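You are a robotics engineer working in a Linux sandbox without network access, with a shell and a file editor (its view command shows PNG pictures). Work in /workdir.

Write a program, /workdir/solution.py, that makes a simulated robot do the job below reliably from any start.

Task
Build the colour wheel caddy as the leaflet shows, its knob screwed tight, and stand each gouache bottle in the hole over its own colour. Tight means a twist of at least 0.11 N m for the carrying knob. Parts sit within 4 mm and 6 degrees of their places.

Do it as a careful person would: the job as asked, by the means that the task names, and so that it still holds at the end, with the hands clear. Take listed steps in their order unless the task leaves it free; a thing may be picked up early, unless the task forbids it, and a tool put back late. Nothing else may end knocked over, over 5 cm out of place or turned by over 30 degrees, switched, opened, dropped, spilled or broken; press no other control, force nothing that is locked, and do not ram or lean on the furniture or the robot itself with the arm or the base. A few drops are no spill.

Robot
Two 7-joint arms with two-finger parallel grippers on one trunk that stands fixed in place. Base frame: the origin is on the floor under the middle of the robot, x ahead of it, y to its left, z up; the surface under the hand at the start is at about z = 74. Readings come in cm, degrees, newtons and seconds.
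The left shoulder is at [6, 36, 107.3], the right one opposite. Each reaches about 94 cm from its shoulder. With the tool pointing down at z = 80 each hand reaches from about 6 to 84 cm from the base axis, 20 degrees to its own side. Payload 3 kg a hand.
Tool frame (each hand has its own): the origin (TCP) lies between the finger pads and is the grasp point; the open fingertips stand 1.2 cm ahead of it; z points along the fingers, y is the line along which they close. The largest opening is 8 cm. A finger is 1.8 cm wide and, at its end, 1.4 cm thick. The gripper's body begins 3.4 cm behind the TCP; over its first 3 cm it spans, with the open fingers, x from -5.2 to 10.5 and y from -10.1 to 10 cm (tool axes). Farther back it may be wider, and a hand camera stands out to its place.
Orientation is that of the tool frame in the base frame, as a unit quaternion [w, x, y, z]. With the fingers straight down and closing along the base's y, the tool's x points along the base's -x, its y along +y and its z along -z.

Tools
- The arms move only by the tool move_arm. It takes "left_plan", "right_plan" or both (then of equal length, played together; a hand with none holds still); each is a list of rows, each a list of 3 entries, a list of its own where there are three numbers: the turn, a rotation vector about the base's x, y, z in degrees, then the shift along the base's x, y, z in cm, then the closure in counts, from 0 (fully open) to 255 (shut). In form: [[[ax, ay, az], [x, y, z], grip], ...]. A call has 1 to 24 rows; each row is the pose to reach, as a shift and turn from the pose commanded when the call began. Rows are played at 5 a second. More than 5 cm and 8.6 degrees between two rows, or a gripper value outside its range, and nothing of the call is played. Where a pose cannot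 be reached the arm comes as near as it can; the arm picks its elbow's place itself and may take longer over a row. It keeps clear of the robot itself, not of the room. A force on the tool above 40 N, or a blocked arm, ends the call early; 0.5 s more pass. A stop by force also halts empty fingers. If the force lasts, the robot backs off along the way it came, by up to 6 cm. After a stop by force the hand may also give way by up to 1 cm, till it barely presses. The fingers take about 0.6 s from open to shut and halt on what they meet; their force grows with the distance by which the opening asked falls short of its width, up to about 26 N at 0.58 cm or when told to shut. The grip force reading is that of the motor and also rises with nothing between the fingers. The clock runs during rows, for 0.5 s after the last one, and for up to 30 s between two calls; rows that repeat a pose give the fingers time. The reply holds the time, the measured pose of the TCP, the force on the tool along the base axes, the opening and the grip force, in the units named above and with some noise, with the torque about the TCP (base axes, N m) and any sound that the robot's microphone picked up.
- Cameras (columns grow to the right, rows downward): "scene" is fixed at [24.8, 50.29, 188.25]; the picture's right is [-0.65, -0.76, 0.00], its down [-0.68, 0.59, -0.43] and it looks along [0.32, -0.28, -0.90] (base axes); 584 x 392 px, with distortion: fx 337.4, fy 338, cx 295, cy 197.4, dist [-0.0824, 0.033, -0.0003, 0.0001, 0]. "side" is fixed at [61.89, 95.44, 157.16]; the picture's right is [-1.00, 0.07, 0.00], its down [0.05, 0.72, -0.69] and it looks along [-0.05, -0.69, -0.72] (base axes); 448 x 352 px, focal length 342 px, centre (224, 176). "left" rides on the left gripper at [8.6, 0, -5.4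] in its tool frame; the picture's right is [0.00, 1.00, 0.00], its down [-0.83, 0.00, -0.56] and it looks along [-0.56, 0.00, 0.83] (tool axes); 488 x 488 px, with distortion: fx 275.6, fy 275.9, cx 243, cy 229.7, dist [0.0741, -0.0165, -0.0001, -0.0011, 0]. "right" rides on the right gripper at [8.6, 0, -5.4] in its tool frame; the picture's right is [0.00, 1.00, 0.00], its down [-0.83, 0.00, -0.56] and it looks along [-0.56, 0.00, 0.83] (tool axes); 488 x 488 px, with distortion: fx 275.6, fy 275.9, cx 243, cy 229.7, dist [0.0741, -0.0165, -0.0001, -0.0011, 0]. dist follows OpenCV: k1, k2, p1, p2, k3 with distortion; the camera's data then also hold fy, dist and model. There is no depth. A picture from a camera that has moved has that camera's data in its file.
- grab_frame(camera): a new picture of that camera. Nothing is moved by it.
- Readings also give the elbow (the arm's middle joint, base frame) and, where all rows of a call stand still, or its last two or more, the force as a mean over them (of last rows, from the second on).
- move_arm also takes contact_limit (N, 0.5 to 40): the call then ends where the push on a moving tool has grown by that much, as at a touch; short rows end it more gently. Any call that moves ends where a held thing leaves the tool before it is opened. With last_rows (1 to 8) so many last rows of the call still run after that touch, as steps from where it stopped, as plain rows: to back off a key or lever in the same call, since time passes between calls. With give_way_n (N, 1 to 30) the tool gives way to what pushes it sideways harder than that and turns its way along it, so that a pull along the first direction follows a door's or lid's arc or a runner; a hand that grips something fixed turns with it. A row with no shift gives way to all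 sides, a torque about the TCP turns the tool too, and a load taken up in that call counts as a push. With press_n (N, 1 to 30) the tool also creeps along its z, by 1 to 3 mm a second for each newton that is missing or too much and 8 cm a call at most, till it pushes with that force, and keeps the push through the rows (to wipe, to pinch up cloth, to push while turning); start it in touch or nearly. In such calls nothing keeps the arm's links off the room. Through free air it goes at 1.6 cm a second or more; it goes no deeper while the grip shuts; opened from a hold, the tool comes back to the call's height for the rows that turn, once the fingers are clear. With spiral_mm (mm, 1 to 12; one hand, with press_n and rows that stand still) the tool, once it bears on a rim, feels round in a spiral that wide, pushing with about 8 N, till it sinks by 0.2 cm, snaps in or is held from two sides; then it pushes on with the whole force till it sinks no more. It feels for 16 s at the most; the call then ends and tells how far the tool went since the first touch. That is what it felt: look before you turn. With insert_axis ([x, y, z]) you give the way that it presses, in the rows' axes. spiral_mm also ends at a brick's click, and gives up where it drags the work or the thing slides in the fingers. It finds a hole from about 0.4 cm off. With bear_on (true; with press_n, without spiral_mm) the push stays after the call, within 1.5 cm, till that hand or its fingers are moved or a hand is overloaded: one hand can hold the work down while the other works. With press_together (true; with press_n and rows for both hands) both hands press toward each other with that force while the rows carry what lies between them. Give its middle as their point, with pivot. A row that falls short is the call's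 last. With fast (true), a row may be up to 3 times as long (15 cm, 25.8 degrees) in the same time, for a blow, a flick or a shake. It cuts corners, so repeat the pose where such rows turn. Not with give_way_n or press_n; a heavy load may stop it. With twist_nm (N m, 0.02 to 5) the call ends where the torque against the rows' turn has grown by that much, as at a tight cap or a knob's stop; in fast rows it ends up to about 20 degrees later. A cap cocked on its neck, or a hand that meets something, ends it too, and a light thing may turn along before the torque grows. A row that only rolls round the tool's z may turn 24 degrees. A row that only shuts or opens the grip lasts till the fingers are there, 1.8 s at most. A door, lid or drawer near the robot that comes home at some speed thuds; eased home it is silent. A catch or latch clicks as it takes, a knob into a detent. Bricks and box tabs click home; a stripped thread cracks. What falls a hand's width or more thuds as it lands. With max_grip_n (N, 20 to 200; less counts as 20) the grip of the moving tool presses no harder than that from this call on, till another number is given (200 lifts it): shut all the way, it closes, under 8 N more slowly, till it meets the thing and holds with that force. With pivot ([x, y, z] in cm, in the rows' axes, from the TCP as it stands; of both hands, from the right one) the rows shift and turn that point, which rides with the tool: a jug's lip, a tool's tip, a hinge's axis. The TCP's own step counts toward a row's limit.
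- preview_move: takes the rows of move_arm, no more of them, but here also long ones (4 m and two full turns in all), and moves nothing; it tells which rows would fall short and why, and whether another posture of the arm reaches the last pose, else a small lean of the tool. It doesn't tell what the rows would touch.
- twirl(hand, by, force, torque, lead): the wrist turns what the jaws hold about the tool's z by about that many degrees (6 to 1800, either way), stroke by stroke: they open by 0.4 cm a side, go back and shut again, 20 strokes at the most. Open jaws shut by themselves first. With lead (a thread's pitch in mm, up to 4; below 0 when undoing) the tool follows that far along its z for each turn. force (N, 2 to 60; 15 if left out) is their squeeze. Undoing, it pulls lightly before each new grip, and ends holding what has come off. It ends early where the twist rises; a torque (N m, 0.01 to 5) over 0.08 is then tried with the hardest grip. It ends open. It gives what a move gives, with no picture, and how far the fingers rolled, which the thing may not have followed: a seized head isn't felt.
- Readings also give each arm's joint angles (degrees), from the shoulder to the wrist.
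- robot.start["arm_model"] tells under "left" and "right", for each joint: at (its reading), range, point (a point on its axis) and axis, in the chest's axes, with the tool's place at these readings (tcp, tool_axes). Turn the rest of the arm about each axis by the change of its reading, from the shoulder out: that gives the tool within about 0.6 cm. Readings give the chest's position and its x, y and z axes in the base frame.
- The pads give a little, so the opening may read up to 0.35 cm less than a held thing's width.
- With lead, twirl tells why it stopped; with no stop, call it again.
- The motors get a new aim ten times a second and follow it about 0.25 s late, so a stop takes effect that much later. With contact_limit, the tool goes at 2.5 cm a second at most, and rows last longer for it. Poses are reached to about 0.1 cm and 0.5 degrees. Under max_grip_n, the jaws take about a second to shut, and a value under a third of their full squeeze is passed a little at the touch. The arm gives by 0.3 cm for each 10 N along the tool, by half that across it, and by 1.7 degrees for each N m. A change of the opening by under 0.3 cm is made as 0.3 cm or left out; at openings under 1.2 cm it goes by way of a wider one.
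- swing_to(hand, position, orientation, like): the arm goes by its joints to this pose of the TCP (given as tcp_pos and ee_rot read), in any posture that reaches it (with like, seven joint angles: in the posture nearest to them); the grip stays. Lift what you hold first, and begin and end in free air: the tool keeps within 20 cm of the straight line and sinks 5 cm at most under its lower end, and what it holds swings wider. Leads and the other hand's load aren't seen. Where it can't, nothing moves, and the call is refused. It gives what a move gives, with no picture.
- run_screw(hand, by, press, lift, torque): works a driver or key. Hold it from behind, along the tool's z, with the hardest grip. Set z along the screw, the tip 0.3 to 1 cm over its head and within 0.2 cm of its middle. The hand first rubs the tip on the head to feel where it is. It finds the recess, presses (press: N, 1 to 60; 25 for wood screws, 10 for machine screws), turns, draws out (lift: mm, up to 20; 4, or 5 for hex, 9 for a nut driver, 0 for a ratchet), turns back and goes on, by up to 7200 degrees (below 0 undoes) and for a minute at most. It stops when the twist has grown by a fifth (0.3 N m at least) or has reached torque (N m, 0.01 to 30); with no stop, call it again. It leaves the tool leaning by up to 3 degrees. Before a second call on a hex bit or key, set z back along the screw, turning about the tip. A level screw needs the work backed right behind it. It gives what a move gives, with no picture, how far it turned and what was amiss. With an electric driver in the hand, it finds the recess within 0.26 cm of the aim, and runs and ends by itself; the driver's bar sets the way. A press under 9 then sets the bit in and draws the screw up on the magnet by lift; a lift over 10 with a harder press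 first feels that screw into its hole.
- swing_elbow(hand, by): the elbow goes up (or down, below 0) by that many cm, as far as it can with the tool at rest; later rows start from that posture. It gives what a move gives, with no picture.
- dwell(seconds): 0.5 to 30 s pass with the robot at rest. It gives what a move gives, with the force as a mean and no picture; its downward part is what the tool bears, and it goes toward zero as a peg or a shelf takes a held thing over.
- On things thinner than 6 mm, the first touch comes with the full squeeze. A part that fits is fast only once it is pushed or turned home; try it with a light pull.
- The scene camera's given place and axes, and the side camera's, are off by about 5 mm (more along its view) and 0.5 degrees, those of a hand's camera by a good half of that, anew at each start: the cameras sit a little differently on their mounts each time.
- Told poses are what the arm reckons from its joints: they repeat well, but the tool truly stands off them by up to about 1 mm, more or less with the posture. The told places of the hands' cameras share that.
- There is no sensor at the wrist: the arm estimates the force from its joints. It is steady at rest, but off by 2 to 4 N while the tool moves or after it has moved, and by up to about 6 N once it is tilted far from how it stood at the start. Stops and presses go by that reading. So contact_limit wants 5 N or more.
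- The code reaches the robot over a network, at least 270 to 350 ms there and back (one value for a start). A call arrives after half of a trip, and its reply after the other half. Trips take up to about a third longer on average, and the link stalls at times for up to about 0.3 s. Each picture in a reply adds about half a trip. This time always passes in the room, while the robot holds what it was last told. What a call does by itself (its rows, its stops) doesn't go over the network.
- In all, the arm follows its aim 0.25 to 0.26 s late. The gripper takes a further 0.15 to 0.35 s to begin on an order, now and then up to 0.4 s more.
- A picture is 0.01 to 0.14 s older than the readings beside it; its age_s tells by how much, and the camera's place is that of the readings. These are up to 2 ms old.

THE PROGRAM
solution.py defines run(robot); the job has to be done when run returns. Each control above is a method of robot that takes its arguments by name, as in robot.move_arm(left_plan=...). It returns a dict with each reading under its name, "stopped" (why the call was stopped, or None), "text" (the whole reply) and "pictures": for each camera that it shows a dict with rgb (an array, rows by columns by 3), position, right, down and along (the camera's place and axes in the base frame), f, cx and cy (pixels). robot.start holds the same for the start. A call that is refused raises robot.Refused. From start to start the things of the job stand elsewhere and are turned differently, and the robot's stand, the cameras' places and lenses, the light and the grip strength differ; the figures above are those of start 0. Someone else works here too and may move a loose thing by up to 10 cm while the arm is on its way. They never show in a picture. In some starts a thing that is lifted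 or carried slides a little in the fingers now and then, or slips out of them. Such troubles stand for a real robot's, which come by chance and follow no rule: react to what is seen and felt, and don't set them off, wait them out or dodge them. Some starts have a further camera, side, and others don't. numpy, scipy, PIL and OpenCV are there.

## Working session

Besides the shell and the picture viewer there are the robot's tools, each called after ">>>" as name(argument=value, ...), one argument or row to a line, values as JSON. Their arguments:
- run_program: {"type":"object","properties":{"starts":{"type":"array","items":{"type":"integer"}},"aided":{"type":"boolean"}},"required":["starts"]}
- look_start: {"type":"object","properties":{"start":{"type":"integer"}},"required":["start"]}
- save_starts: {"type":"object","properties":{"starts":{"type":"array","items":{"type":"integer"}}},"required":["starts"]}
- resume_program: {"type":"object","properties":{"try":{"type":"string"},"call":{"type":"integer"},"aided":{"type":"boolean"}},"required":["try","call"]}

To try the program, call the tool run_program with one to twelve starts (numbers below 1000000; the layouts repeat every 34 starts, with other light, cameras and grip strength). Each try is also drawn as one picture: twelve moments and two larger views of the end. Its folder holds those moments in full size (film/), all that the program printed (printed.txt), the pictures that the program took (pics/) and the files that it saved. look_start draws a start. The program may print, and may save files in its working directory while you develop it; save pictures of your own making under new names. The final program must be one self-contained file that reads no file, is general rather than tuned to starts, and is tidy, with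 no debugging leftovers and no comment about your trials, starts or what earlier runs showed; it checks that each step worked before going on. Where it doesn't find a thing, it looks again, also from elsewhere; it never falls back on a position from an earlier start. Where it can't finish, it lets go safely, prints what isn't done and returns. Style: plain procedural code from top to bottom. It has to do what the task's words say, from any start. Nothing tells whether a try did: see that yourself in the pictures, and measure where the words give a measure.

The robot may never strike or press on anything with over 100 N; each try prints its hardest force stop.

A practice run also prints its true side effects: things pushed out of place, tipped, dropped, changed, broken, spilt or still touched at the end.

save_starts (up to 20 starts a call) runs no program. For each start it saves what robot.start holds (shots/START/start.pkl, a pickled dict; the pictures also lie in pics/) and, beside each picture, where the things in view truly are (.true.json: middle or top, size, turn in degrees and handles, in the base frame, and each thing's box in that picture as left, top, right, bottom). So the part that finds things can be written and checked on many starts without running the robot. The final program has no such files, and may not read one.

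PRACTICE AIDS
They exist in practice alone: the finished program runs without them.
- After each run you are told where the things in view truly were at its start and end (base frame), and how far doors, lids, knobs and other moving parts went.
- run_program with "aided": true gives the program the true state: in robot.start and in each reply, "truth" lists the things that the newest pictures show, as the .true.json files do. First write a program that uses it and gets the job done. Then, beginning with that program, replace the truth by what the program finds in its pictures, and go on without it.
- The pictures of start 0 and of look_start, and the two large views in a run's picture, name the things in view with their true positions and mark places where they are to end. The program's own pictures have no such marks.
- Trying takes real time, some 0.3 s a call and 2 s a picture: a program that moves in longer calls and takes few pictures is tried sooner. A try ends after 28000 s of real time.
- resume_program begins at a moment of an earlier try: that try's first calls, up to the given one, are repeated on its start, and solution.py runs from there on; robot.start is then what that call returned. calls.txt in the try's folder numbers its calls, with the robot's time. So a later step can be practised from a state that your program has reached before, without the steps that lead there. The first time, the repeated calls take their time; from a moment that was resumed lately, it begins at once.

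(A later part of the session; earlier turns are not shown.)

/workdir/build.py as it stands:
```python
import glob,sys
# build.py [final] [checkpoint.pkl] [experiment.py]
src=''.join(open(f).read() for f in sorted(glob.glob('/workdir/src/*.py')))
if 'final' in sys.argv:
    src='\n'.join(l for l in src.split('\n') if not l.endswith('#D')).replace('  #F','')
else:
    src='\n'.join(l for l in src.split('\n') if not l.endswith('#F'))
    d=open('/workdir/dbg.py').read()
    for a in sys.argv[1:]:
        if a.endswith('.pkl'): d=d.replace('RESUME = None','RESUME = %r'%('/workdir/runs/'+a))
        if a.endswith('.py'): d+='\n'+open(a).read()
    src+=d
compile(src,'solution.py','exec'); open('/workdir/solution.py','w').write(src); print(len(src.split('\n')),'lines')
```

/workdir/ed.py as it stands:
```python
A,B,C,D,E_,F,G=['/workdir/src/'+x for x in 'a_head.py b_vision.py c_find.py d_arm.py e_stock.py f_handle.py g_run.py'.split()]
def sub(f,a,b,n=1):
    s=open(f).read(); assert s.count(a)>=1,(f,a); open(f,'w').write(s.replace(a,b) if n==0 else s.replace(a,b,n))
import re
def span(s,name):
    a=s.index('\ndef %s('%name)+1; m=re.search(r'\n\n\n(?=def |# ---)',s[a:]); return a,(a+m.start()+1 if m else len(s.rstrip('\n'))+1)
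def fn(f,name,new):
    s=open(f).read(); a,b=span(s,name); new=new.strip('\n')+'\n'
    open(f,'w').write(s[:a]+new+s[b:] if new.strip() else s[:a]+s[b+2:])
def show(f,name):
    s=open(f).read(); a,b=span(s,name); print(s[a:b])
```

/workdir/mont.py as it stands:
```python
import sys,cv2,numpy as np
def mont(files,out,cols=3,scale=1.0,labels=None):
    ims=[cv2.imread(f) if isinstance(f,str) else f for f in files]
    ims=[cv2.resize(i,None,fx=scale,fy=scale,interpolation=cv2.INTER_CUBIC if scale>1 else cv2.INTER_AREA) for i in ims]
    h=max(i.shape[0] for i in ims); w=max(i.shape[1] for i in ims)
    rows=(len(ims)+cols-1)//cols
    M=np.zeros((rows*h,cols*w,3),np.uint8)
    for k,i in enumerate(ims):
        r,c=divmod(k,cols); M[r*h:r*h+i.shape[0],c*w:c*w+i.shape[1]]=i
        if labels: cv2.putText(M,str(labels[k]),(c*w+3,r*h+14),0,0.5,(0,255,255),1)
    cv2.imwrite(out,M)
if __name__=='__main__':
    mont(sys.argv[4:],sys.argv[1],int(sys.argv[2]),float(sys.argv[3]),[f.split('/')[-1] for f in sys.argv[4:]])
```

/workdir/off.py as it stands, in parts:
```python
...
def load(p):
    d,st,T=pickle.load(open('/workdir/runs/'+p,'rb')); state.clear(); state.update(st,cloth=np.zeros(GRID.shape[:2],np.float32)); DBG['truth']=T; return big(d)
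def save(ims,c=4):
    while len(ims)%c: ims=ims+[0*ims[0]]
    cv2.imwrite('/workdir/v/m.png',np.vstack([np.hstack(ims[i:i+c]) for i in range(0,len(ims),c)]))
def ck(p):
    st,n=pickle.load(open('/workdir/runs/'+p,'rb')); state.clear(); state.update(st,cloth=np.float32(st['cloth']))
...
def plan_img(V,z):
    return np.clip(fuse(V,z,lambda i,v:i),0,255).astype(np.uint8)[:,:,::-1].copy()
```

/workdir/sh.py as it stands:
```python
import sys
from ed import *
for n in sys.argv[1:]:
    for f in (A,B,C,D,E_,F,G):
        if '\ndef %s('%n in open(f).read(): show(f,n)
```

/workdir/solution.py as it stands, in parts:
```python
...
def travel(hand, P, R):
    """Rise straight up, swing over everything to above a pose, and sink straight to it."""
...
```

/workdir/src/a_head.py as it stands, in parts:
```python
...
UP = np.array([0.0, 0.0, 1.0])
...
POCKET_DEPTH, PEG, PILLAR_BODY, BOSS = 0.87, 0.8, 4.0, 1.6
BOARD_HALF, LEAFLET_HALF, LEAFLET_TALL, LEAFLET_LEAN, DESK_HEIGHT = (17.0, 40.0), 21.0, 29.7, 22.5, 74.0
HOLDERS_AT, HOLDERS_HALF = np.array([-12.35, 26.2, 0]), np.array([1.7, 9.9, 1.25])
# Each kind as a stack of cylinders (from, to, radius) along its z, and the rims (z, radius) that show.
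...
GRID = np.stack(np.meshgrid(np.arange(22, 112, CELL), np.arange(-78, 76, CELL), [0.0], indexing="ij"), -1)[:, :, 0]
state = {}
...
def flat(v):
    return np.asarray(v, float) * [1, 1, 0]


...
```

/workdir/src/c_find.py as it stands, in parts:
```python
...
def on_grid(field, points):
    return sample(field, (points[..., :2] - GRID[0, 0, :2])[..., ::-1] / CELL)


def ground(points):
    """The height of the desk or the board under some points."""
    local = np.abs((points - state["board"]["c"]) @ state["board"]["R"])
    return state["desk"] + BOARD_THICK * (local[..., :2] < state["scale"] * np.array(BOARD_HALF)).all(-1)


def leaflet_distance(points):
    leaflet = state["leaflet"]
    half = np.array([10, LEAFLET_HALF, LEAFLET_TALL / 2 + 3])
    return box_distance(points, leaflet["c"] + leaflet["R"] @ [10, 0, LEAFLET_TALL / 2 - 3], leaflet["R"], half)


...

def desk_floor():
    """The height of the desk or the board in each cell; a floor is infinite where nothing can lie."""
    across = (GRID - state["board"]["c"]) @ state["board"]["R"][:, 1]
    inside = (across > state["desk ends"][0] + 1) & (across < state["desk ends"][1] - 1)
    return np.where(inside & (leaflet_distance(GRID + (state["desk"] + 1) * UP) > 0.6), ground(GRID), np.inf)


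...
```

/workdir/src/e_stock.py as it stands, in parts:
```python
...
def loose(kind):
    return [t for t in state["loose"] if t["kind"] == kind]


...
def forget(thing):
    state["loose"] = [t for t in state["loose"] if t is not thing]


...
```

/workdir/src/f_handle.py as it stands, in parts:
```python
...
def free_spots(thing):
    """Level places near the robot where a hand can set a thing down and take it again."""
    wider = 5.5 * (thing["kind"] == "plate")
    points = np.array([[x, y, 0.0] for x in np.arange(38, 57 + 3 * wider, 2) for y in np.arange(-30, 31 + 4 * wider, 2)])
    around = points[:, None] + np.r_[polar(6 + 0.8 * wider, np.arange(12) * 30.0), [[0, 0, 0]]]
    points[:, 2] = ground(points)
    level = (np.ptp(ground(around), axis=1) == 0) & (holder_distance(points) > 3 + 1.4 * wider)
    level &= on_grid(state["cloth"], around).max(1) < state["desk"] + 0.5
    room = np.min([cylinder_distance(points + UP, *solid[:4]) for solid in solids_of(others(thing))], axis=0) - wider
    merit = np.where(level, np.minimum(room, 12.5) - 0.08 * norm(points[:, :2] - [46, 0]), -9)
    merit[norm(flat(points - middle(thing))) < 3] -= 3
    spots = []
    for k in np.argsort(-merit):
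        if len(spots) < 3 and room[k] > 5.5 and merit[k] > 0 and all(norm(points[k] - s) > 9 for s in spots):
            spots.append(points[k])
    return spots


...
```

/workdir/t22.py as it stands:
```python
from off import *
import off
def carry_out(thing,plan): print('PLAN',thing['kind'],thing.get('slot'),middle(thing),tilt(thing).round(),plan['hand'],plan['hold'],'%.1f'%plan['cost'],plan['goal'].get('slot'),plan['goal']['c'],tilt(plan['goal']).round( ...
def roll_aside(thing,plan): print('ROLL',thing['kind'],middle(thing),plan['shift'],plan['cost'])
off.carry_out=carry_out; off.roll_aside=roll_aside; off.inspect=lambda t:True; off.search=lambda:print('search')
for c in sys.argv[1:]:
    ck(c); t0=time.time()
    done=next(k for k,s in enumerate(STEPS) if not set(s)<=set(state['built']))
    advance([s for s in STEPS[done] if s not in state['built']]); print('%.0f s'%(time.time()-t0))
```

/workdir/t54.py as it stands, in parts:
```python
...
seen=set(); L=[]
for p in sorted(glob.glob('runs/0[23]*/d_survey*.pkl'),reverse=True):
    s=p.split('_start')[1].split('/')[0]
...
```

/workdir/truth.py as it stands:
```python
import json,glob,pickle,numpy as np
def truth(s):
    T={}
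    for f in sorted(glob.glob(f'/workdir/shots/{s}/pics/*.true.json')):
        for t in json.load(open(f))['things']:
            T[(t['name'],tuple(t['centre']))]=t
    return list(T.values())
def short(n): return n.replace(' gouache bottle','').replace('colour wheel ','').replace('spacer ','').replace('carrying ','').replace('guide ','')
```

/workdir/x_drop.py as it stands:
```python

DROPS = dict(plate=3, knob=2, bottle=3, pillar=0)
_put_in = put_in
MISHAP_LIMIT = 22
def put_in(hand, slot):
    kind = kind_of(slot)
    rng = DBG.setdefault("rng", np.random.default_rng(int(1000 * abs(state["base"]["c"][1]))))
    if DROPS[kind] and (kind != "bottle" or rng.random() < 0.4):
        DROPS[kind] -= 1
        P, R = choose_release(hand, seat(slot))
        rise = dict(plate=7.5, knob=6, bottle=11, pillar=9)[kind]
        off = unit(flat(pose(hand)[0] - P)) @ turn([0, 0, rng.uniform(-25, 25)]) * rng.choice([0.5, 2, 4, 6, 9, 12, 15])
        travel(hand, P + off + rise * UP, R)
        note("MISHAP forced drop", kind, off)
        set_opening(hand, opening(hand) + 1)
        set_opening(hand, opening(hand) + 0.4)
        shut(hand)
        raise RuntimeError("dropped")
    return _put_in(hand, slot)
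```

View /workdir/v/m.png

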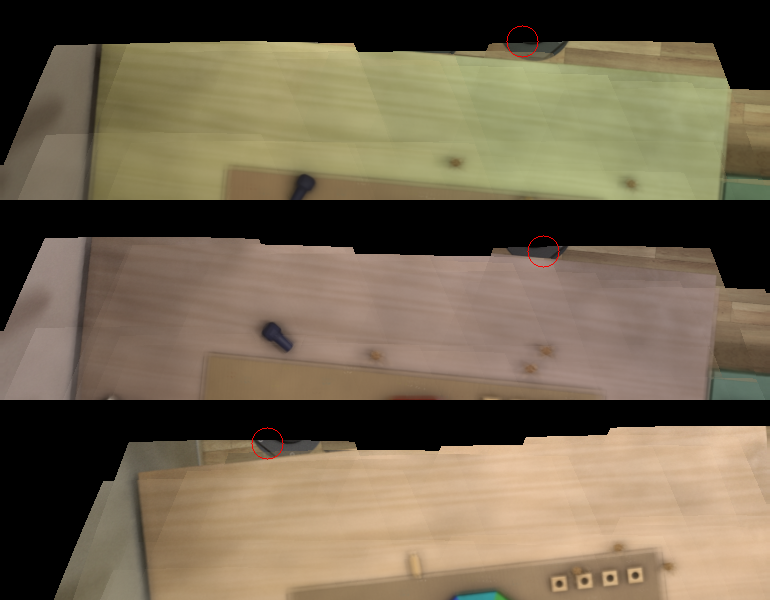

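```bash
cd /workdir && cat > t57.py <<'E'
from off import *
seen={}
for p in sorted(glob.glob('runs/0[23]*/d_survey*.pkl'),reverse=True):
    seen.setdefault(int(p.split('_start')[1].split('/')[0])%34,p)
ims=[]
for s in sorted(seen):
    V=load(seen[s][5:]); b=state['board']
    im=plan_img(V,state['desk'])
    U,W=np.meshgrid(np.arange(-52,-12,.25),np.arange(-60,60,.8),indexing='ij')
    pts=b['c']+U[...,None]*b['R'][:,0]+W[...,None]*b['R'][:,1]
    o=on_grid(np.float32(im),pts).astype(np.uint8); o[(np.abs(pts[...,0]-38)<.15)&(np.abs(pts[...,1])<30)]=(0,0,255)
    for u in (-45,-40,-35,-30): o[int((u+52)*4),:8]=255
    cv2.putText(o,str(s),(12,12),0,.4,(255,255,255)); ims.append(o)
save(ims,9)
E
python3 t57.py
```

```text
(no output)
```

View /workdir/v/m.png

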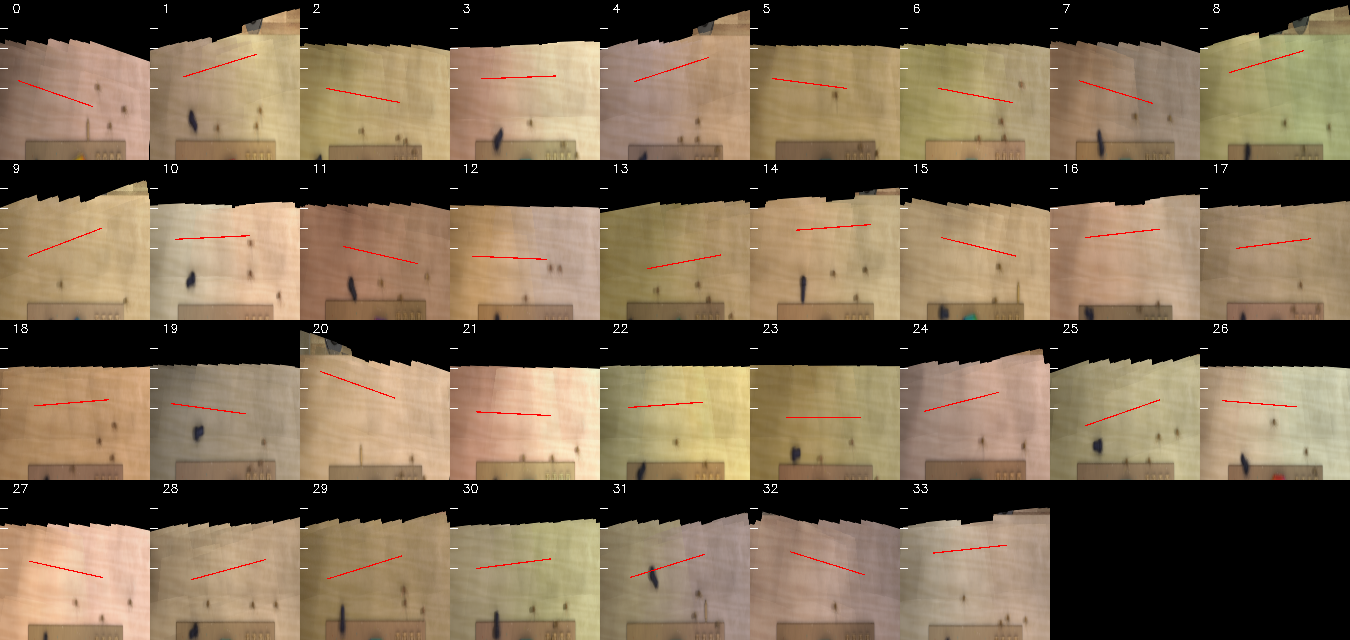

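```bash
cd /workdir && cat > e.py <<'E'
from ed import *
fn(C,'desk_floor','''
def desk_floor(points=GRID):
    """The height of the desk or the board at some points; a floor is infinite where nothing can lie."""
    ahead, across, _ = np.moveaxis((points - state["board"]["c"]) @ state["board"]["R"], -1, 0)
    inside = (ahead > -DESK_FRONT) & (across > state["desk ends"][0] + 1) & (across < state["desk ends"][1] - 1)
    return np.where(inside & (leaflet_distance(flat(points) + (state["desk"] + 1) * UP) > 0.6), ground(points), np.inf)
''')
sub(A,'''BOARD_HALF, LEAFLET_HALF, LEAFLET_TALL, LEAFLET_LEAN, DESK_HEIGHT = (17.0, 40.0), 21.0, 29.7, 22.5, 74.0
''','''BOARD_HALF, DESK_HEIGHT, DESK_FRONT = (17.0, 40.0), 74.0, 42.0
LEAFLET_HALF, LEAFLET_TALL, LEAFLET_LEAN = 21.0, 29.7, 22.5
''')
sub(F,'''    level = (np.ptp(ground(around), axis=1) == 0) & (holder''','''    level = (desk_floor(around) == points[:, 2:]).all(1) & (holder''')
E
python3 e.py; python3 sh.py free_spots; cat > t58.py <<'E'
from off import *
seen={}
for p in sorted(glob.glob('runs/0[23]*/d_survey*.pkl'),reverse=True):
    seen.setdefault(int(p.split('_start')[1].split('/')[0])%34,p)
for s in sorted(seen):
    ck(sorted(glob.glob(os.path.dirname(seen[s])+'/c_*'))[1][5:])
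    state['loose']=[t for t in state['loose'] if t['kind']!='pillar']
    pl=dict(loose('plate')[0]); forget(loose('plate')[0]); pl['c']=state['base']['c']
    print(s,[x[:2] for x in free_spots(pl)],[x[:2] for x in free_spots(loose('bottle')[0])])
E
python3 t58.py | sed 's/array//g' | head -34
```

```text
def free_spots(thing):
    """Level places near the robot where a hand can set a thing down and take it again."""
    wider = 5.5 * (thing["kind"] == "plate")
    points = np.array([[x, y, 0.0] for x in np.arange(38, 57 + 3 * wider, 2) for y in np.arange(-30, 31 + 4 * wider, 2)])
    around = points[:, None] + np.r_[polar(6 + 0.8 * wider, np.arange(12) * 30.0), [[0, 0, 0]]]
    points[:, 2] = ground(points)
    level = (desk_floor(around) == points[:, 2:]).all(1) & (holder_distance(points) > 3 + 1.4 * wider)
    level &= on_grid(state["cloth"], around).max(1) < state["desk"] + 0.5
    room = np.min([cylinder_distance(points + UP, *solid[:4]) for solid in solids_of(others(thing))], axis=0) - wider
    merit = np.where(level, np.minimum(room, 12.5) - 0.08 * norm(points[:, :2] - [46, 0]), -9)
    merit[norm(flat(points - middle(thing))) < 3] -= 3
    spots = []
    for k in np.argsort(-merit):
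        if len(spots) < 3 and room[k] > 5.5 and merit[k] > 0 and all(norm(points[k] - s) > 9 for s in spots):
            spots.append(points[k])
    return spots

0 [([38.,  0.]), ([ 38., -10.]), ([ 38., -20.])] [([44., -2.]), ([42.,  8.]), ([ 42., -12.])]
1 [([44.,  0.]), ([44., 10.]), ([46., 20.])] [([46.,  0.]), ([38., -6.]), ([46., 10.])]
2 [([38., -6.]), ([38., 14.]), ([ 40., -16.])] [([42.,  0.]), ([ 44., -10.]), ([42., 10.])]
3 [([40.,  2.]), ([40., 12.]), ([42., 22.])] [([46.,  0.]), ([40.,  8.]), ([38., -6.])]
4 [([42.,  0.]), ([44., 10.]), ([ 42., -10.])] [([46.,  0.]), ([46., 10.]), ([ 46., -10.])]
5 [([42., -2.]), ([38.,  8.]), ([ 42., -12.])] [([46.,  0.]), ([ 46., -10.]), ([40.,  8.])]
6 [([38., 10.]), ([ 38., -14.]), ([ 38., -24.])] [([40.,  0.]), ([42., 10.]), ([ 42., -10.])]
7 [([38.,  2.]), ([38., 20.]), ([ 40., -30.])] [([42.,  0.]), ([40., 10.]), ([42., 20.])]
8 [([46.,  0.]), ([46., 10.]), ([46., 20.])] [([46.,  0.]), ([ 46., -10.]), ([46., 10.])]
9 [([40.,  0.]), ([40., 10.]), ([ 38., -10.])] [([46.,  0.]), ([40., -8.]), ([38.,  6.])]
10 [([44.,  4.]), ([44., 14.]), ([44., 24.])] [([46.,  0.]), ([40.,  8.]), ([48., 14.])]
11 [([38., 12.]), ([38., -6.]), ([40., 44.])] [([40.,  0.]), ([42., 10.]), ([ 38., -10.])]
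12 [([38.,  4.]), ([38., 14.]), ([38., 24.])] [([42.,  0.]), ([42., 10.]), ([ 38., -10.])]
13 [([38., 10.]), ([38., 20.]), ([38., 30.])] [([40.,  0.]), ([42., 10.]), ([ 38., -10.])]
14 [([44.,  2.]), ([46., 12.]), ([46., 22.])] [([46.,  0.]), ([46., 10.]), ([ 46., -10.])]
15 [([38.,  4.]), ([40., 14.]), ([ 38., -12.])] [([42.,  0.]), ([44., 10.]), ([ 42., -10.])]
16 [([44.,  0.]), ([ 44., -10.]), ([44., 10.])] [([46.,  0.]), ([46., 10.]), ([ 46., -10.])]
17 [([38.,  0.]), ([ 40., -10.]), ([40., 10.])] [([44.,  0.]), ([ 46., -10.]), ([46., 10.])]
18 [([42.,  0.]), ([42., 10.]), ([ 40., -10.])] [([46.,  0.]), ([46., 10.]), ([40., -8.])]
19 [([38., 14.]), ([ 38., -28.]), ([38., 32.])] [([40.,  8.]), ([42., 18.]), ([ 46., -24.])]
20 [([46.,  0.]), ([ 46., -10.]), ([42., 10.])] [([46.,  0.]), ([52., -8.]), ([40., -8.])]
21 [([38.,  0.]), ([ 38., -24.]), ([38., 24.])] [([42.,  0.]), ([ 42., -10.]), ([40., 10.])]
22 [([40., -2.]), ([38.,  8.]), ([40., 18.])] [([46., -2.]), ([40.,  6.]), ([38., -8.])]
23 [([38., 10.]), ([38., 20.]), ([38., 30.])] [([42.,  4.]), ([40., -6.]), ([42., 14.])]
24 [([40.,  0.]), ([ 40., -10.]), ([40., 14.])] [([46.,  0.]), ([40., -8.]), ([40.,  8.])]
25 [([38., 10.]), ([42., 20.]), ([38.,  0.])] [([42.,  0.]), ([44., 10.]), ([38., 18.])]
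26 [([38.,  2.]), ([38., 12.]), ([38., 26.])] [([44.,  2.]), ([38., -6.]), ([42., 12.])]
27 [([40.,  0.]), ([40., 10.]), ([ 38., -10.])] [([44.,  0.]), ([44., 10.]), ([ 42., -10.])]
28 [([38.,  4.]), ([40., 14.]), ([ 38., -12.])] [([42.,  0.]), ([44., 10.]), ([ 42., -10.])]
29 [([38.,  0.]), ([38., 10.]), ([40., 20.])] [([44.,  0.]), ([42., 10.]), ([38., -8.])]
30 [([38.,  2.]), ([40., 18.]), ([42., 28.])] [([46.,  0.]), ([38.,  6.]), ([38., -6.])]
31 [([38., 10.]), ([42., 20.]), ([44., 30.])] [([44.,  6.]), ([46., 16.]), ([38., 22.])]
32 [([38.,  0.]), ([ 40., -10.]), ([40., 10.])] [([44.,  0.]), ([ 46., -10.]), ([44., 10.])]
33 [([46.,  0.]), ([46., 10.]), ([ 42., -10.])] [([46.,  0.]), ([46., 10.]), ([38., -6.])]
```

```bash
cd /workdir && python3 - <<'E'
s=open('x_drop.py').read()
s=s.replace('''        travel(hand, P + off + rise * UP, R)
''','''        try:
            travel(hand, P + off + rise * UP, R)
        except RuntimeError:
            travel(hand, P + 0.2 * off + rise * UP, R)
''')
open('x_drop.py','w').write(s)
E
python3 build.py x_drop.py; python3 -m pyflakes solution.py 2>/dev/null | head; python3 t22.py 034_start137/c_0234.pkl 2>&1 | tail -3; ls runs/034_start137/c_02*
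```

```text
2321 lines
PLAN plate None [73.45 11.67 79.5 ] 29.0 left ((1.4642857142857142, 15, 0, 1.6), np.int64(270)) 6.0 None [46.   20.   74.42] 0.0
0 s
runs/034_start137/c_0202.pkl
runs/034_start137/c_0219.pkl
runs/034_start137/c_0234.pkl
runs/034_start137/c_0246.pkl
runs/034_start137/c_0262.pkl
runs/034_start137/c_0289.pkl
```

>>> run_program(
  starts=[137,138,139,141,143,145,149,150,153,154,157,158],
  aided=true,
)

```text
start 137: the program ran to its end; ended at 941 s after 443 calls; force stops 0; side effects: none; picture: runs/035_start137/film.png
truly, at the start (base frame, cm): colour wheel base middle [72.5, 5.0, 79.3], turned 90.0 degrees; spacer pillar middle [67.5, 38.0, 77.3], turned -137.0 degrees; spacer pillar middle [52.1, 31.2, 76.7], turned -10.0 degrees; spacer pillar middle [55.7, 28.0, 76.7], turned -76.0 degrees; spacer pillar middle [53.2, -2.9, 76.7], turned -78.0 degrees; guide plate middle [82.5, 28.6, 75.6], turned 162.0 degrees; red gouache bottle middle [86.8, -35.3, 79.5], turned -137.0 degrees; orange gouache bottle middle [86.8, -1.9, 79.5], turned 78.0 degrees; yellow gouache bottle middle [68.8, -36.9, 79.5], turned 35.0 degrees; green gouache bottle middle [75.8, -29.8, 79.5], turned 58.0 degrees; teal gouache bottle middle [67.5, -28.4, 79.5], turned -121.0 degrees; blue gouache bottle middle [72.8, -13.3, 79.5], turned 80.0 degrees; purple gouache bottle middle [83.8, -23.1, 79.5], turned -110.0 degrees; pink gouache bottle middle [73.0, -22.7, 79.5], turned 104.0 degrees; carrying knob middle [49.6, -22.5, 75.5], turned 121.0 degrees; caddy project board middle [74.0, 1.2, 74.8], turned -96.0 degrees
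truly, at the end (base frame, cm): colour wheel base middle [72.5, 5.0, 79.3], turned 90.0 degrees; spacer pillar middle [74.9, 2.5, 78.7], turned 133.0 degrees; spacer pillar middle [69.7, 6.9, 78.8], turned 102.0 degrees; spacer pillar middle [70.1, 2.5, 78.7], turned -177.0 degrees; spacer pillar middle [74.9, 7.4, 78.7], turned -133.0 degrees; guide plate middle [44.1, -2.1, 75.0], turned -180.0 degrees; red gouache bottle middle [86.8, -35.3, 79.5], turned -137.0 degrees; orange gouache bottle middle [86.8, -1.9, 79.5], turned 78.0 degrees; yellow gouache bottle middle [68.8, -36.9, 79.5], turned 35.0 degrees; green gouache bottle middle [75.8, -29.8, 79.5], turned 58.0 degrees; teal gouache bottle middle [67.5, -28.4, 79.5], turned -121.0 degrees; blue gouache bottle middle [72.8, -13.4, 79.5], turned 80.0 degrees; purple gouache bottle middle [83.8, -23.1, 79.5], turned -110.0 degrees; pink gouache bottle middle [73.0, -22.7, 79.5], turned 104.0 degrees; carrying knob middle [49.6, -22.5, 75.5], turned 121.0 degrees
Not done: pillar 4, plate, knob, green, yellow, orange, red, pink, purple, blue, teal, the knob's tightening
built 3 calls 443 real 1343

start 138: the program ran to its end; ended at 1541 s after 719 calls; force stops 0; side effects: none; picture: runs/035_start138/film.png
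truly, at the start (base frame, cm): colour wheel base middle [64.7, 4.7, 79.1], turned 89.0 degrees; spacer pillar middle [49.2, 42.1, 77.2], turned -1.0 degrees; spacer pillar middle [46.7, 29.3, 76.7], turned 66.0 degrees; spacer pillar middle [47.1, 35.5, 76.7], turned -150.0 degrees; spacer pillar middle [46.7, 0.5, 76.7], turned -66.0 degrees; guide plate middle [68.3, 44.9, 75.7], turned -108.0 degrees; red gouache bottle middle [64.3, -12.8, 79.3], turned -65.0 degrees; orange gouache bottle middle [79.8, 1.9, 79.3], turned -33.0 degrees; yellow gouache bottle middle [89.1, -25.0, 75.6], turned -86.0 degrees; green gouache bottle middle [81.2, -12.1, 79.3], turned -81.0 degrees; teal gouache bottle middle [70.7, -28.6, 78.7], turned 22.0 degrees; blue gouache bottle middle [80.0, 9.5, 79.3], turned 170.0 degrees; purple gouache bottle middle [76.4, -14.8, 79.3], turned 167.0 degrees; pink gouache bottle middle [83.4, -28.1, 78.7], turned -87.0 degrees; carrying knob middle [57.0, -34.8, 75.6], turned -161.0 degrees; painted t-shirt middle [74.4, -41.7, 77.3], its own corners (two of the hem, then the upper outer ends) [[73.5, -33.8, 74.2], [74.8, -40.9, 74.2], [64.9, -47.2, 74.2], [81.8, -35.7, 74.2]], the middle of its top edge [72.7, -50.1, 74.6], 20% lying open
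truly, at the end (base frame, cm): colour wheel base middle [64.6, 4.7, 79.1], turned 89.0 degrees; spacer pillar middle [66.8, 2.4, 78.5], turned -47.0 degrees; spacer pillar middle [63.0, 6.4, 78.7], turned -105.0 degrees; spacer pillar middle [66.9, 6.9, 78.5], turned -136.0 degrees; spacer pillar middle [62.4, 2.6, 78.5], turned -106.0 degrees; guide plate middle [38.0, 14.0, 75.1], turned -90.0 degrees; red gouache bottle middle [64.3, -12.8, 79.3], turned -65.0 degrees; orange gouache bottle middle [79.8, 1.9, 79.3], turned -33.0 degrees; yellow gouache bottle middle [89.1, -25.0, 75.6], turned -86.0 degrees; green gouache bottle middle [81.2, -12.1, 79.3], turned -81.0 degrees; teal gouache bottle middle [70.7, -28.6, 78.7], turned 22.0 degrees; blue gouache bottle middle [80.0, 9.5, 79.3], turned 170.0 degrees; purple gouache bottle middle [76.4, -14.8, 79.3], turned 167.0 degrees; pink gouache bottle middle [83.4, -28.1, 78.7], turned -87.0 degrees; carrying knob middle [57.0, -34.8, 75.6], turned -161.0 degrees
Not done: pillar 4, plate, knob, green, yellow, orange, red, pink, purple, blue, teal, the knob's tightening
built 3 calls 719 real 1983

start 139: the program ran to its end; ended at 1006 s after 514 calls; force stops 0; side effects: none; picture: runs/035_start139/film.png
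truly, at the start (base frame, cm): colour wheel base middle [69.0, 5.4, 80.0], turned -91.0 degrees; spacer pillar middle [57.9, 46.4, 77.3], turned 157.0 degrees; spacer pillar middle [54.9, 35.8, 77.9], turned 1.0 degrees; spacer pillar middle [62.9, 45.3, 77.9], turned -111.0 degrees; spacer pillar middle [49.4, 9.9, 77.3], turned -25.0 degrees; guide plate middle [75.0, 27.6, 76.2], turned 100.0 degrees; red gouache bottle middle [72.7, -32.9, 80.1], turned -31.0 degrees; orange gouache bottle middle [84.2, 3.9, 80.1], turned 119.0 degrees; yellow gouache bottle middle [73.6, -27.3, 80.1], turned -165.0 degrees; green gouache bottle middle [66.2, -33.2, 80.1], turned -105.0 degrees; teal gouache bottle middle [65.7, -27.3, 80.1], turned 116.0 degrees; blue gouache bottle middle [85.9, -7.6, 80.1], turned -162.0 degrees; purple gouache bottle middle [79.8, -27.8, 80.1], turned -167.0 degrees; pink gouache bottle middle [82.5, -34.3, 80.1], turned -63.0 degrees; carrying knob middle [53.0, -16.0, 76.6], turned 122.0 degrees; caddy project board middle [71.0, 5.4, 75.4], turned -91.0 degrees
truly, at the end (base frame, cm): colour wheel base middle [69.0, 5.4, 80.0], turned -91.0 degrees; spacer pillar middle [71.4, 3.0, 79.3], turned 4.0 degrees; spacer pillar middle [66.6, 7.8, 79.3], turned 146.0 degrees; spacer pillar middle [71.4, 7.8, 79.3], turned -82.0 degrees; spacer pillar middle [66.6, 3.0, 79.3], turned -57.0 degrees; guide plate middle [42.0, 22.0, 75.6], turned -180.0 degrees; red gouache bottle middle [72.7, -32.9, 80.1], turned -31.0 degrees; orange gouache bottle middle [84.2, 3.9, 80.1], turned 119.0 degrees; yellow gouache bottle middle [73.6, -27.3, 80.1], turned -165.0 degrees; green gouache bottle middle [66.2, -33.2, 80.1], turned -105.0 degrees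; teal gouache bottle middle [65.7, -27.3, 80.1], turned 116.0 degrees; blue gouache bottle middle [85.9, -7.6, 80.1], turned -162.0 degrees; purple gouache bottle middle [79.8, -27.8, 80.1], turned -167.0 degrees; pink gouache bottle middle [82.5, -34.3, 80.1], turned -63.0 degrees; carrying knob middle [53.3, -15.8, 76.6], turned 86.0 degrees
Not done: plate, knob, green, yellow, orange, red, pink, purple, blue, teal, the knob's tightening
built 4 calls 514 real 1187

start 141: the program ran to its end; ended at 2645 s after 1266 calls; force stops 0; side effects: caddy handle on the floor; picture: runs/035_start141/film.png
truly, at the start (base frame, cm): colour wheel base middle [66.8, 13.9, 80.0], turned -87.0 degrees; spacer pillar middle [53.0, 54.3, 77.4], turned 47.0 degrees; spacer pillar middle [57.9, 49.5, 78.0], turned -154.0 degrees; spacer pillar middle [51.7, 41.6, 78.0], turned 50.0 degrees; spacer pillar middle [39.8, 21.1, 77.4], turned -44.0 degrees; guide plate middle [73.1, 45.1, 76.3], turned -151.0 degrees; red gouache bottle middle [85.9, -15.8, 80.2], turned 128.0 degrees; orange gouache bottle middle [77.0, -5.9, 80.2], turned -171.0 degrees; yellow gouache bottle middle [79.8, -22.1, 80.2], turned -140.0 degrees; green gouache bottle middle [67.3, -23.9, 80.2], turned -101.0 degrees; teal gouache bottle middle [70.8, -8.8, 80.2], turned -157.0 degrees; blue gouache bottle middle [85.1, 8.7, 80.2], turned -88.0 degrees; purple gouache bottle middle [78.3, -14.2, 80.2], turned -120.0 degrees; pink gouache bottle middle [93.1, -31.5, 76.2], turned -174.0 degrees; carrying knob middle [65.4, -18.5, 76.8], turned -37.0 degrees; painted t-shirt middle [76.6, -39.5, 77.8], its own corners (two of the hem, then the upper outer ends) [[75.8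, -31.7, 74.8], [76.9, -38.8, 74.8], [67.0, -44.9, 74.8], [83.9, -33.8, 74.8]], the middle of its top edge [74.7, -48.0, 75.1], 20% lying open
truly, at the end (base frame, cm): colour wheel base middle [66.8, 13.8, 80.0], turned -87.0 degrees; spacer pillar middle [64.4, 16.1, 79.4], turned 144.0 degrees; spacer pillar middle [69.3, 11.5, 79.4], turned 31.0 degrees; spacer pillar middle [69.1, 16.3, 79.4], turned -102.0 degrees; spacer pillar middle [64.6, 11.4, 79.4], turned -76.0 degrees; guide plate middle [66.8, 13.8, 82.5], turned 93.0 degrees; red gouache bottle middle [85.9, -15.8, 80.2], turned 128.0 degrees; orange gouache bottle middle [77.0, -5.9, 80.2], turned -171.0 degrees; yellow gouache bottle middle [79.8, -22.1, 80.2], turned -140.0 degrees; green gouache bottle middle [67.4, -23.9, 80.2], turned -101.0 degrees; teal gouache bottle middle [46.0, -13.9, 79.6], turned -156.0 degrees; blue gouache bottle middle [85.1, 8.7, 80.2], turned -88.0 degrees; purple gouache bottle middle [78.3, -14.2, 80.2], turned -120.0 degrees; pink gouache bottle middle [93.1, -31.5, 76.2], turned -174.0 degrees; carrying knob middle [22.1, 2.2, 6.1], turned 107.0 degrees
Not done: knob, green, yellow, orange, red, pink, purple, blue, teal, the knob's tightening
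built 5 calls 1266 real 3204

start 143: the program ran to its end; ended at 2123 s after 892 calls; force stops 0; side effects: none; picture: runs/035_start143/film.png
truly, at the start (base frame, cm): colour wheel base middle [64.3, 9.9, 79.2], turned -85.0 degrees; spacer pillar middle [40.3, 43.8, 76.7], turned -158.0 degrees; spacer pillar middle [58.9, 23.0, 77.3], turned -179.0 degrees; spacer pillar middle [57.4, 46.8, 77.3], turned -55.0 degrees; spacer pillar middle [42.4, 16.0, 76.7], turned 7.0 degrees; guide plate middle [66.7, 36.2, 75.6], turned -85.0 degrees; red gouache bottle middle [66.4, -24.8, 79.4], turned 128.0 degrees; orange gouache bottle middle [81.8, 7.6, 79.4], turned 77.0 degrees; yellow gouache bottle middle [68.8, -17.4, 79.4], turned 72.0 degrees; green gouache bottle middle [93.0, -23.2, 75.5], turned -82.0 degrees; teal gouache bottle middle [63.2, -8.9, 79.4], turned -85.0 degrees; blue gouache bottle middle [80.5, 1.9, 79.4], turned 174.0 degrees; purple gouache bottle middle [75.3, -34.2, 76.9], turned -161.0 degrees; pink gouache bottle middle [74.4, -12.7, 79.4], turned 69.0 degrees; carrying knob middle [51.6, -11.0, 75.9], turned -143.0 degrees; caddy project board middle [66.3, 10.1, 74.8], turned -85.0 degrees
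truly, at the end (base frame, cm): colour wheel base middle [55.8, 16.0, 79.7], turned -90.0 degrees; spacer pillar middle [48.3, 0.5, 74.7], turned 19.0 degrees; spacer pillar middle [54.2, 19.3, 79.3], turned 99.0 degrees; spacer pillar middle [84.3, 16.8, 74.7], turned -176.0 degrees; spacer pillar middle [53.5, -7.4, 75.3], turned 76.0 degrees; guide plate middle [38.0, 1.9, 75.0], turned -90.0 degrees; red gouache bottle middle [66.3, -24.7, 79.4], turned 128.0 degrees; orange gouache bottle middle [81.7, 7.7, 79.4], turned 77.0 degrees; yellow gouache bottle middle [68.7, -17.3, 79.4], turned 72.0 degrees; green gouache bottle middle [93.0, -23.2, 75.5], turned -82.0 degrees; teal gouache bottle middle [63.1, -8.8, 79.4], turned -85.0 degrees; blue gouache bottle middle [80.5, 2.0, 79.4], turned 174.0 degrees; purple gouache bottle middle [75.3, -34.2, 76.9], turned -161.0 degrees; pink gouache bottle middle [74.3, -12.6, 79.4], turned 69.0 degrees; carrying knob middle [51.8, -11.3, 75.9], turned -101.0 degrees
Not done: pillar 1, pillar 2, pillar 3, pillar 4, plate, knob, green, yellow, orange, red, pink, purple, blue, teal, the knob's tightening
built 0 calls 892 real 2965

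start 145: the program ran to its end; ended at 3764 s after 1826 calls; force stops 0; side effects: none; picture: runs/035_start145/film.png
truly, at the start (base frame, cm): colour wheel base middle [68.5, 6.3, 79.8], turned -117.0 degrees; spacer pillar middle [58.2, 46.8, 77.3], turned -1.0 degrees; spacer pillar middle [68.7, 46.2, 75.3], turned 174.0 degrees; spacer pillar middle [65.3, 31.0, 77.9], turned -120.0 degrees; spacer pillar middle [48.0, -4.3, 77.3], turned 64.0 degrees; guide plate middle [76.3, 29.3, 76.2], turned -97.0 degrees; red gouache bottle middle [62.7, -30.8, 80.0], turned 104.0 degrees; orange gouache bottle middle [85.4, -3.9, 80.0], turned 29.0 degrees; yellow gouache bottle middle [69.7, -30.1, 80.0], turned -30.0 degrees; green gouache bottle middle [89.8, -32.6, 76.1], turned -96.0 degrees; teal gouache bottle middle [63.4, -13.1, 80.0], turned -97.0 degrees; blue gouache bottle middle [81.8, -18.8, 80.0], turned -24.0 degrees; purple gouache bottle middle [64.1, -22.8, 80.0], turned 78.0 degrees; pink gouache bottle middle [71.2, -20.3, 80.0], turned 36.0 degrees; carrying knob middle [57.6, -15.4, 76.7], turned -83.0 degrees; painted t-shirt middle [69.3, -49.7, 77.8], its own corners (two of the hem, then the upper outer ends) [[69.8, -41.8, 74.7], [69.8, -49.0, 74.7], [59.0, -53.4, 74.7], [77.6, -45.2, 74.7]], the middle of its top edge [66.1, -57.7, 75.1], 20% lying open
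truly, at the end (base frame, cm): colour wheel base middle [69.1, 5.3, 79.8], turned -119.0 degrees; spacer pillar middle [72.3, 6.2, 79.2], turned 37.0 degrees; spacer pillar middle [70.0, 2.2, 79.2], turned 118.0 degrees; spacer pillar middle [68.2, 8.5, 79.2], turned -134.0 degrees; spacer pillar middle [66.0, 4.4, 79.2], turned 16.0 degrees; guide plate middle [69.1, 5.3, 82.2], turned 60.0 degrees; red gouache bottle middle [74.8, 2.1, 81.2], turned -119.0 degrees; orange gouache bottle middle [75.4, 7.1, 81.2], turned -59.0 degrees; yellow gouache bottle middle [72.4, 11.0, 81.2], turned -43.0 degrees; green gouache bottle middle [67.4, 11.6, 81.2], turned -30.0 degrees; teal gouache bottle middle [63.4, 8.5, 81.2], turned 149.0 degrees; blue gouache bottle middle [62.9, 3.6, 81.2], turned 11.0 degrees; purple gouache bottle middle [65.9, -0.4, 81.2], turned 178.0 degrees; pink gouache bottle middle [70.9, -1.0, 81.2], turned 83.0 degrees; carrying knob middle [69.1, 5.3, 86.3], turned -71.0 degrees
The caddy is built and filled.
built 14 calls 1826 real 4696

start 149: the program ran to its end; ended at 1227 s after 593 calls; force stops 0; side effects: none; picture: runs/035_start149/film.png
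truly, at the start (base frame, cm): colour wheel base middle [62.7, -6.1, 78.5], turned -77.0 degrees; spacer pillar middle [53.6, 37.0, 76.0], turned 83.0 degrees; spacer pillar middle [48.3, 19.7, 76.0], turned 140.0 degrees; spacer pillar middle [44.2, 11.4, 76.0], turned -167.0 degrees; spacer pillar middle [43.7, -21.2, 76.0], turned 115.0 degrees; guide plate middle [68.7, 26.5, 74.9], turned -119.0 degrees; red gouache bottle middle [64.9, -38.8, 78.7], turned -98.0 degrees; orange gouache bottle middle [78.3, -21.4, 78.7], turned 165.0 degrees; yellow gouache bottle middle [58.1, -27.1, 78.7], turned -97.0 degrees; green gouache bottle middle [71.9, -39.3, 78.7], turned -160.0 degrees; teal gouache bottle middle [85.5, -39.0, 74.8], turned 85.0 degrees; blue gouache bottle middle [63.6, -23.4, 78.7], turned -21.0 degrees; purple gouache bottle middle [78.4, -45.1, 78.7], turned 117.0 degrees; pink gouache bottle middle [62.3, -46.7, 78.7], turned 69.0 degrees; carrying knob middle [52.6, -42.5, 75.4], turned -93.0 degrees; caddy project board middle [64.3, -8.2, 74.1], turned -93.0 degrees
truly, at the end (base frame, cm): colour wheel base middle [62.7, -6.1, 78.5], turned -77.0 degrees; spacer pillar middle [60.3, -4.6, 78.0], turned -132.0 degrees; spacer pillar middle [65.5, -7.9, 77.9], turned -112.0 degrees; spacer pillar middle [60.9, -8.9, 77.9], turned 165.0 degrees; spacer pillar middle [64.4, -3.4, 77.9], turned 158.0 degrees; guide plate middle [38.1, 9.9, 74.3], turned -90.0 degrees; red gouache bottle middle [64.9, -38.8, 78.7], turned -98.0 degrees; orange gouache bottle middle [78.3, -21.4, 78.7], turned 165.0 degrees; yellow gouache bottle middle [58.1, -27.1, 78.7], turned -97.0 degrees; green gouache bottle middle [71.9, -39.3, 78.7], turned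 -160.0 degrees; teal gouache bottle middle [85.5, -39.0, 74.8], turned 85.0 degrees; blue gouache bottle middle [63.6, -23.4, 78.7], turned -21.0 degrees; purple gouache bottle middle [78.4, -45.1, 78.7], turned 117.0 degrees; pink gouache bottle middle [62.3, -46.7, 78.7], turned 69.0 degrees; carrying knob middle [52.6, -42.2, 75.4], turned -103.0 degrees
Not done: pillar 2, plate, knob, green, yellow, orange, red, pink, purple, blue, teal, the knob's tightening
built 3 calls 593 real 1653

start 150: the program ran to its end; ended at 1044 s after 555 calls; force stops 0; side effects: none; picture: runs/035_start150/film.png
truly, at the start (base frame, cm): colour wheel base middle [71.2, -6.8, 78.3], turned -91.0 degrees; spacer pillar middle [49.1, 25.9, 75.8], turned 148.0 degrees; spacer pillar middle [55.8, 18.6, 75.8], turned 27.0 degrees; spacer pillar middle [65.2, 29.4, 76.4], turned -114.0 degrees; spacer pillar middle [49.4, 0.4, 75.8], turned 101.0 degrees; guide plate middle [79.8, 21.9, 74.8], turned 0.0 degrees; red gouache bottle middle [67.6, -37.2, 78.5], turned -15.0 degrees; orange gouache bottle middle [85.4, -28.3, 78.5], turned -72.0 degrees; yellow gouache bottle middle [72.9, -37.7, 78.5], turned 8.0 degrees; green gouache bottle middle [72.4, -43.8, 78.5], turned 76.0 degrees; teal gouache bottle middle [67.9, -24.9, 78.5], turned -91.0 degrees; blue gouache bottle middle [88.7, -22.7, 78.5], turned -136.0 degrees; purple gouache bottle middle [69.2, -30.8, 78.5], turned 165.0 degrees; pink gouache bottle middle [88.1, -39.5, 78.5], turned -77.0 degrees; carrying knob middle [52.6, -24.1, 74.7], turned 76.0 degrees; caddy project board middle [73.1, -6.9, 74.0], turned -91.0 degrees
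truly, at the end (base frame, cm): colour wheel base middle [71.2, -6.8, 78.3], turned -91.0 degrees; spacer pillar middle [69.4, -3.4, 76.5], turned -77.0 degrees; spacer pillar middle [73.5, -9.2, 77.7], turned 96.0 degrees; spacer pillar middle [73.5, -4.6, 77.7], turned 175.0 degrees; spacer pillar middle [68.8, -9.0, 77.7], turned 54.0 degrees; guide plate middle [43.9, 1.9, 74.2], turned -90.0 degrees; red gouache bottle middle [67.6, -37.2, 78.5], turned -15.0 degrees; orange gouache bottle middle [85.4, -28.3, 78.5], turned -72.0 degrees; yellow gouache bottle middle [72.9, -37.7, 78.5], turned 8.0 degrees; green gouache bottle middle [72.4, -43.9, 78.5], turned 76.0 degrees; teal gouache bottle middle [67.9, -24.9, 78.5], turned -91.0 degrees; blue gouache bottle middle [88.7, -22.7, 78.5], turned -136.0 degrees; purple gouache bottle middle [69.2, -30.8, 78.5], turned 165.0 degrees; pink gouache bottle middle [88.2, -39.5, 78.5], turned -77.0 degrees; carrying knob middle [52.6, -24.1, 74.7], turned 76.0 degrees
Not done: pillar 2, plate, knob, green, yellow, orange, red, pink, purple, blue, teal, the knob's tightening
built 3 calls 555 real 1288

start 153: the program ran to its end; ended at 805 s after 412 calls; force stops 0; side effects: none; picture: runs/035_start153/film.png
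truly, at the start (base frame, cm): colour wheel base middle [67.4, 0.3, 79.9], turned -92.0 degrees; spacer pillar middle [55.3, 35.4, 77.9], turned 178.0 degrees; spacer pillar middle [63.2, 31.5, 77.9], turned -172.0 degrees; spacer pillar middle [49.1, 21.5, 77.3], turned -71.0 degrees; spacer pillar middle [54.8, 15.5, 77.9], turned -138.0 degrees; guide plate middle [76.5, 26.0, 76.3], turned 178.0 degrees; red gouache bottle middle [91.6, -26.7, 76.2], turned -92.0 degrees; orange gouache bottle middle [74.3, -20.6, 80.0], turned -158.0 degrees; yellow gouache bottle middle [63.5, -25.1, 80.0], turned -92.0 degrees; green gouache bottle middle [78.2, -45.5, 76.6], turned -180.0 degrees; teal gouache bottle middle [65.5, -32.3, 80.0], turned -92.0 degrees; blue gouache bottle middle [83.9, -8.4, 80.0], turned 122.0 degrees; purple gouache bottle middle [76.1, -27.8, 80.0], turned 124.0 degrees; pink gouache bottle middle [91.3, -34.5, 76.2], turned -93.0 degrees; carrying knob middle [57.2, -25.8, 76.8], turned -36.0 degrees; caddy project board middle [69.3, 0.3, 75.5], turned -92.0 degrees
truly, at the end (base frame, cm): colour wheel base middle [67.4, 0.4, 79.9], turned -92.0 degrees; spacer pillar middle [69.8, 2.6, 79.3], turned -148.0 degrees; spacer pillar middle [69.6, -2.1, 79.3], turned 117.0 degrees; spacer pillar middle [65.2, 2.8, 79.3], turned 107.0 degrees; spacer pillar middle [65.0, -1.8, 79.3], turned 143.0 degrees; guide plate middle [40.0, 10.1, 75.7], turned 180.0 degrees; red gouache bottle middle [91.6, -26.7, 76.2], turned -92.0 degrees; orange gouache bottle middle [74.3, -20.6, 80.0], turned -158.0 degrees; yellow gouache bottle middle [63.5, -25.1, 80.0], turned -92.0 degrees; green gouache bottle middle [78.2, -45.5, 76.6], turned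 -180.0 degrees; teal gouache bottle middle [65.5, -32.3, 80.0], turned -92.0 degrees; blue gouache bottle middle [83.9, -8.4, 80.0], turned 122.0 degrees; purple gouache bottle middle [76.1, -27.8, 80.0], turned 124.0 degrees; pink gouache bottle middle [91.3, -34.5, 76.2], turned -93.0 degrees; carrying knob middle [57.5, -25.4, 76.8], turned 22.0 degrees
Not done: plate, knob, green, yellow, orange, red, pink, purple, blue, teal, the knob's tightening
built 4 calls 412 real 1016

start 154: the program ran to its end; ended at 1828 s after 858 calls; force stops 0; side effects: none; picture: runs/035_start154/film.png
truly, at the start (base frame, cm): colour wheel base middle [73.7, 9.8, 79.3], turned 70.0 degrees; spacer pillar middle [44.4, 34.3, 76.9], turned 41.0 degrees; spacer pillar middle [52.4, 32.5, 76.9], turned -15.0 degrees; spacer pillar middle [48.1, 22.2, 76.9], turned -105.0 degrees; spacer pillar middle [54.2, 0.9, 77.4], turned -137.0 degrees; guide plate middle [69.8, 34.2, 75.8], turned 90.0 degrees; red gouache bottle middle [74.0, -22.0, 79.5], turned -82.0 degrees; orange gouache bottle middle [80.1, -8.8, 79.5], turned 164.0 degrees; yellow gouache bottle middle [66.5, -41.9, 75.7], turned -2.0 degrees; green gouache bottle middle [91.3, -35.5, 75.7], turned 87.0 degrees; teal gouache bottle middle [64.8, -29.4, 79.5], turned -93.0 degrees; blue gouache bottle middle [65.3, -11.4, 79.5], turned 159.0 degrees; purple gouache bottle middle [80.5, -27.6, 79.5], turned 95.0 degrees; pink gouache bottle middle [74.9, -28.8, 79.5], turned -98.0 degrees; carrying knob middle [58.0, -21.5, 76.3], turned -66.0 degrees; caddy project board middle [69.6, 2.4, 75.1], turned -91.0 degrees
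truly, at the end (base frame, cm): colour wheel base middle [72.6, 9.7, 79.3], turned 68.0 degrees; spacer pillar middle [71.3, 12.7, 78.8], turned 119.0 degrees; spacer pillar middle [75.5, 11.0, 78.8], turned 2.0 degrees; spacer pillar middle [70.3, 8.7, 78.9], turned 60.0 degrees; spacer pillar middle [73.8, 6.7, 78.8], turned -80.0 degrees; guide plate middle [42.1, -0.1, 75.3], turned -90.0 degrees; red gouache bottle middle [74.0, -22.0, 79.5], turned -82.0 degrees; orange gouache bottle middle [80.1, -8.8, 79.5], turned 164.0 degrees; yellow gouache bottle middle [66.5, -41.9, 75.7], turned -2.0 degrees; green gouache bottle middle [91.3, -35.5, 75.7], turned 87.0 degrees; teal gouache bottle middle [64.8, -29.4, 79.5], turned -93.0 degrees; blue gouache bottle middle [65.3, -11.4, 79.5], turned 159.0 degrees; purple gouache bottle middle [80.5, -27.6, 79.5], turned 95.0 degrees; pink gouache bottle middle [74.9, -28.8, 79.5], turned -98.0 degrees; carrying knob middle [57.6, -21.8, 76.3], turned -124.0 degrees
Not done: pillar 1, plate, knob, green, yellow, orange, red, pink, purple, blue, teal, the knob's tightening
built 3 calls 858 real 2364

start 157: the simulator could not run this start; take another

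start 158: the program ran to its end; ended at 2983 s after 1452 calls; force stops 0; side effects: none; picture: runs/035_start158/film.png
truly, at the start (base frame, cm): colour wheel base middle [67.2, 7.8, 78.8], turned -91.0 degrees; spacer pillar middle [58.5, 44.2, 76.8], turned 5.0 degrees; spacer pillar middle [60.5, 37.8, 76.8], turned -152.0 degrees; spacer pillar middle [53.4, 32.1, 76.8], turned -105.0 degrees; spacer pillar middle [47.4, 8.9, 76.3], turned 124.0 degrees; guide plate middle [76.8, 34.7, 75.2], turned -169.0 degrees; red gouache bottle middle [73.9, -21.5, 79.0], turned -32.0 degrees; orange gouache bottle middle [83.1, -8.7, 79.0], turned 146.0 degrees; yellow gouache bottle middle [63.8, -12.2, 79.0], turned 101.0 degrees; green gouache bottle middle [82.0, -31.1, 79.0], turned 60.0 degrees; teal gouache bottle middle [64.6, -24.4, 79.0], turned 24.0 degrees; blue gouache bottle middle [81.7, 9.5, 79.0], turned 76.0 degrees; purple gouache bottle middle [92.2, -22.1, 75.1], turned 88.0 degrees; pink gouache bottle middle [67.8, -38.1, 75.1], turned -4.0 degrees; carrying knob middle [54.1, -19.2, 75.7], turned 121.0 degrees; caddy project board middle [69.1, 7.7, 74.4], turned -91.0 degrees
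truly, at the end (base frame, cm): colour wheel base middle [67.4, 7.8, 78.8], turned -92.0 degrees; spacer pillar middle [65.2, 10.2, 78.2], turned 137.0 degrees; spacer pillar middle [69.8, 10.0, 78.2], turned -128.0 degrees; spacer pillar middle [65.0, 5.5, 78.2], turned -126.0 degrees; spacer pillar middle [69.7, 5.3, 78.2], turned 54.0 degrees; guide plate middle [67.4, 7.8, 81.2], turned -2.0 degrees; red gouache bottle middle [74.0, 7.5, 80.2], turned 161.0 degrees; orange gouache bottle middle [72.2, 12.3, 80.2], turned 73.0 degrees; yellow gouache bottle middle [67.7, 14.4, 80.2], turned 99.0 degrees; green gouache bottle middle [62.9, 12.6, 80.2], turned 146.0 degrees; teal gouache bottle middle [60.8, 8.0, 80.2], turned 35.0 degrees; blue gouache bottle middle [62.6, 3.2, 80.2], turned -167.0 degrees; purple gouache bottle middle [67.2, 1.1, 80.2], turned 170.0 degrees; pink gouache bottle middle [72.0, 2.9, 80.2], turned -103.0 degrees; carrying knob middle [67.4, 7.8, 85.4], turned 13.0 degrees
The caddy is built and filled.
built 14 calls 1452 real 3747
```

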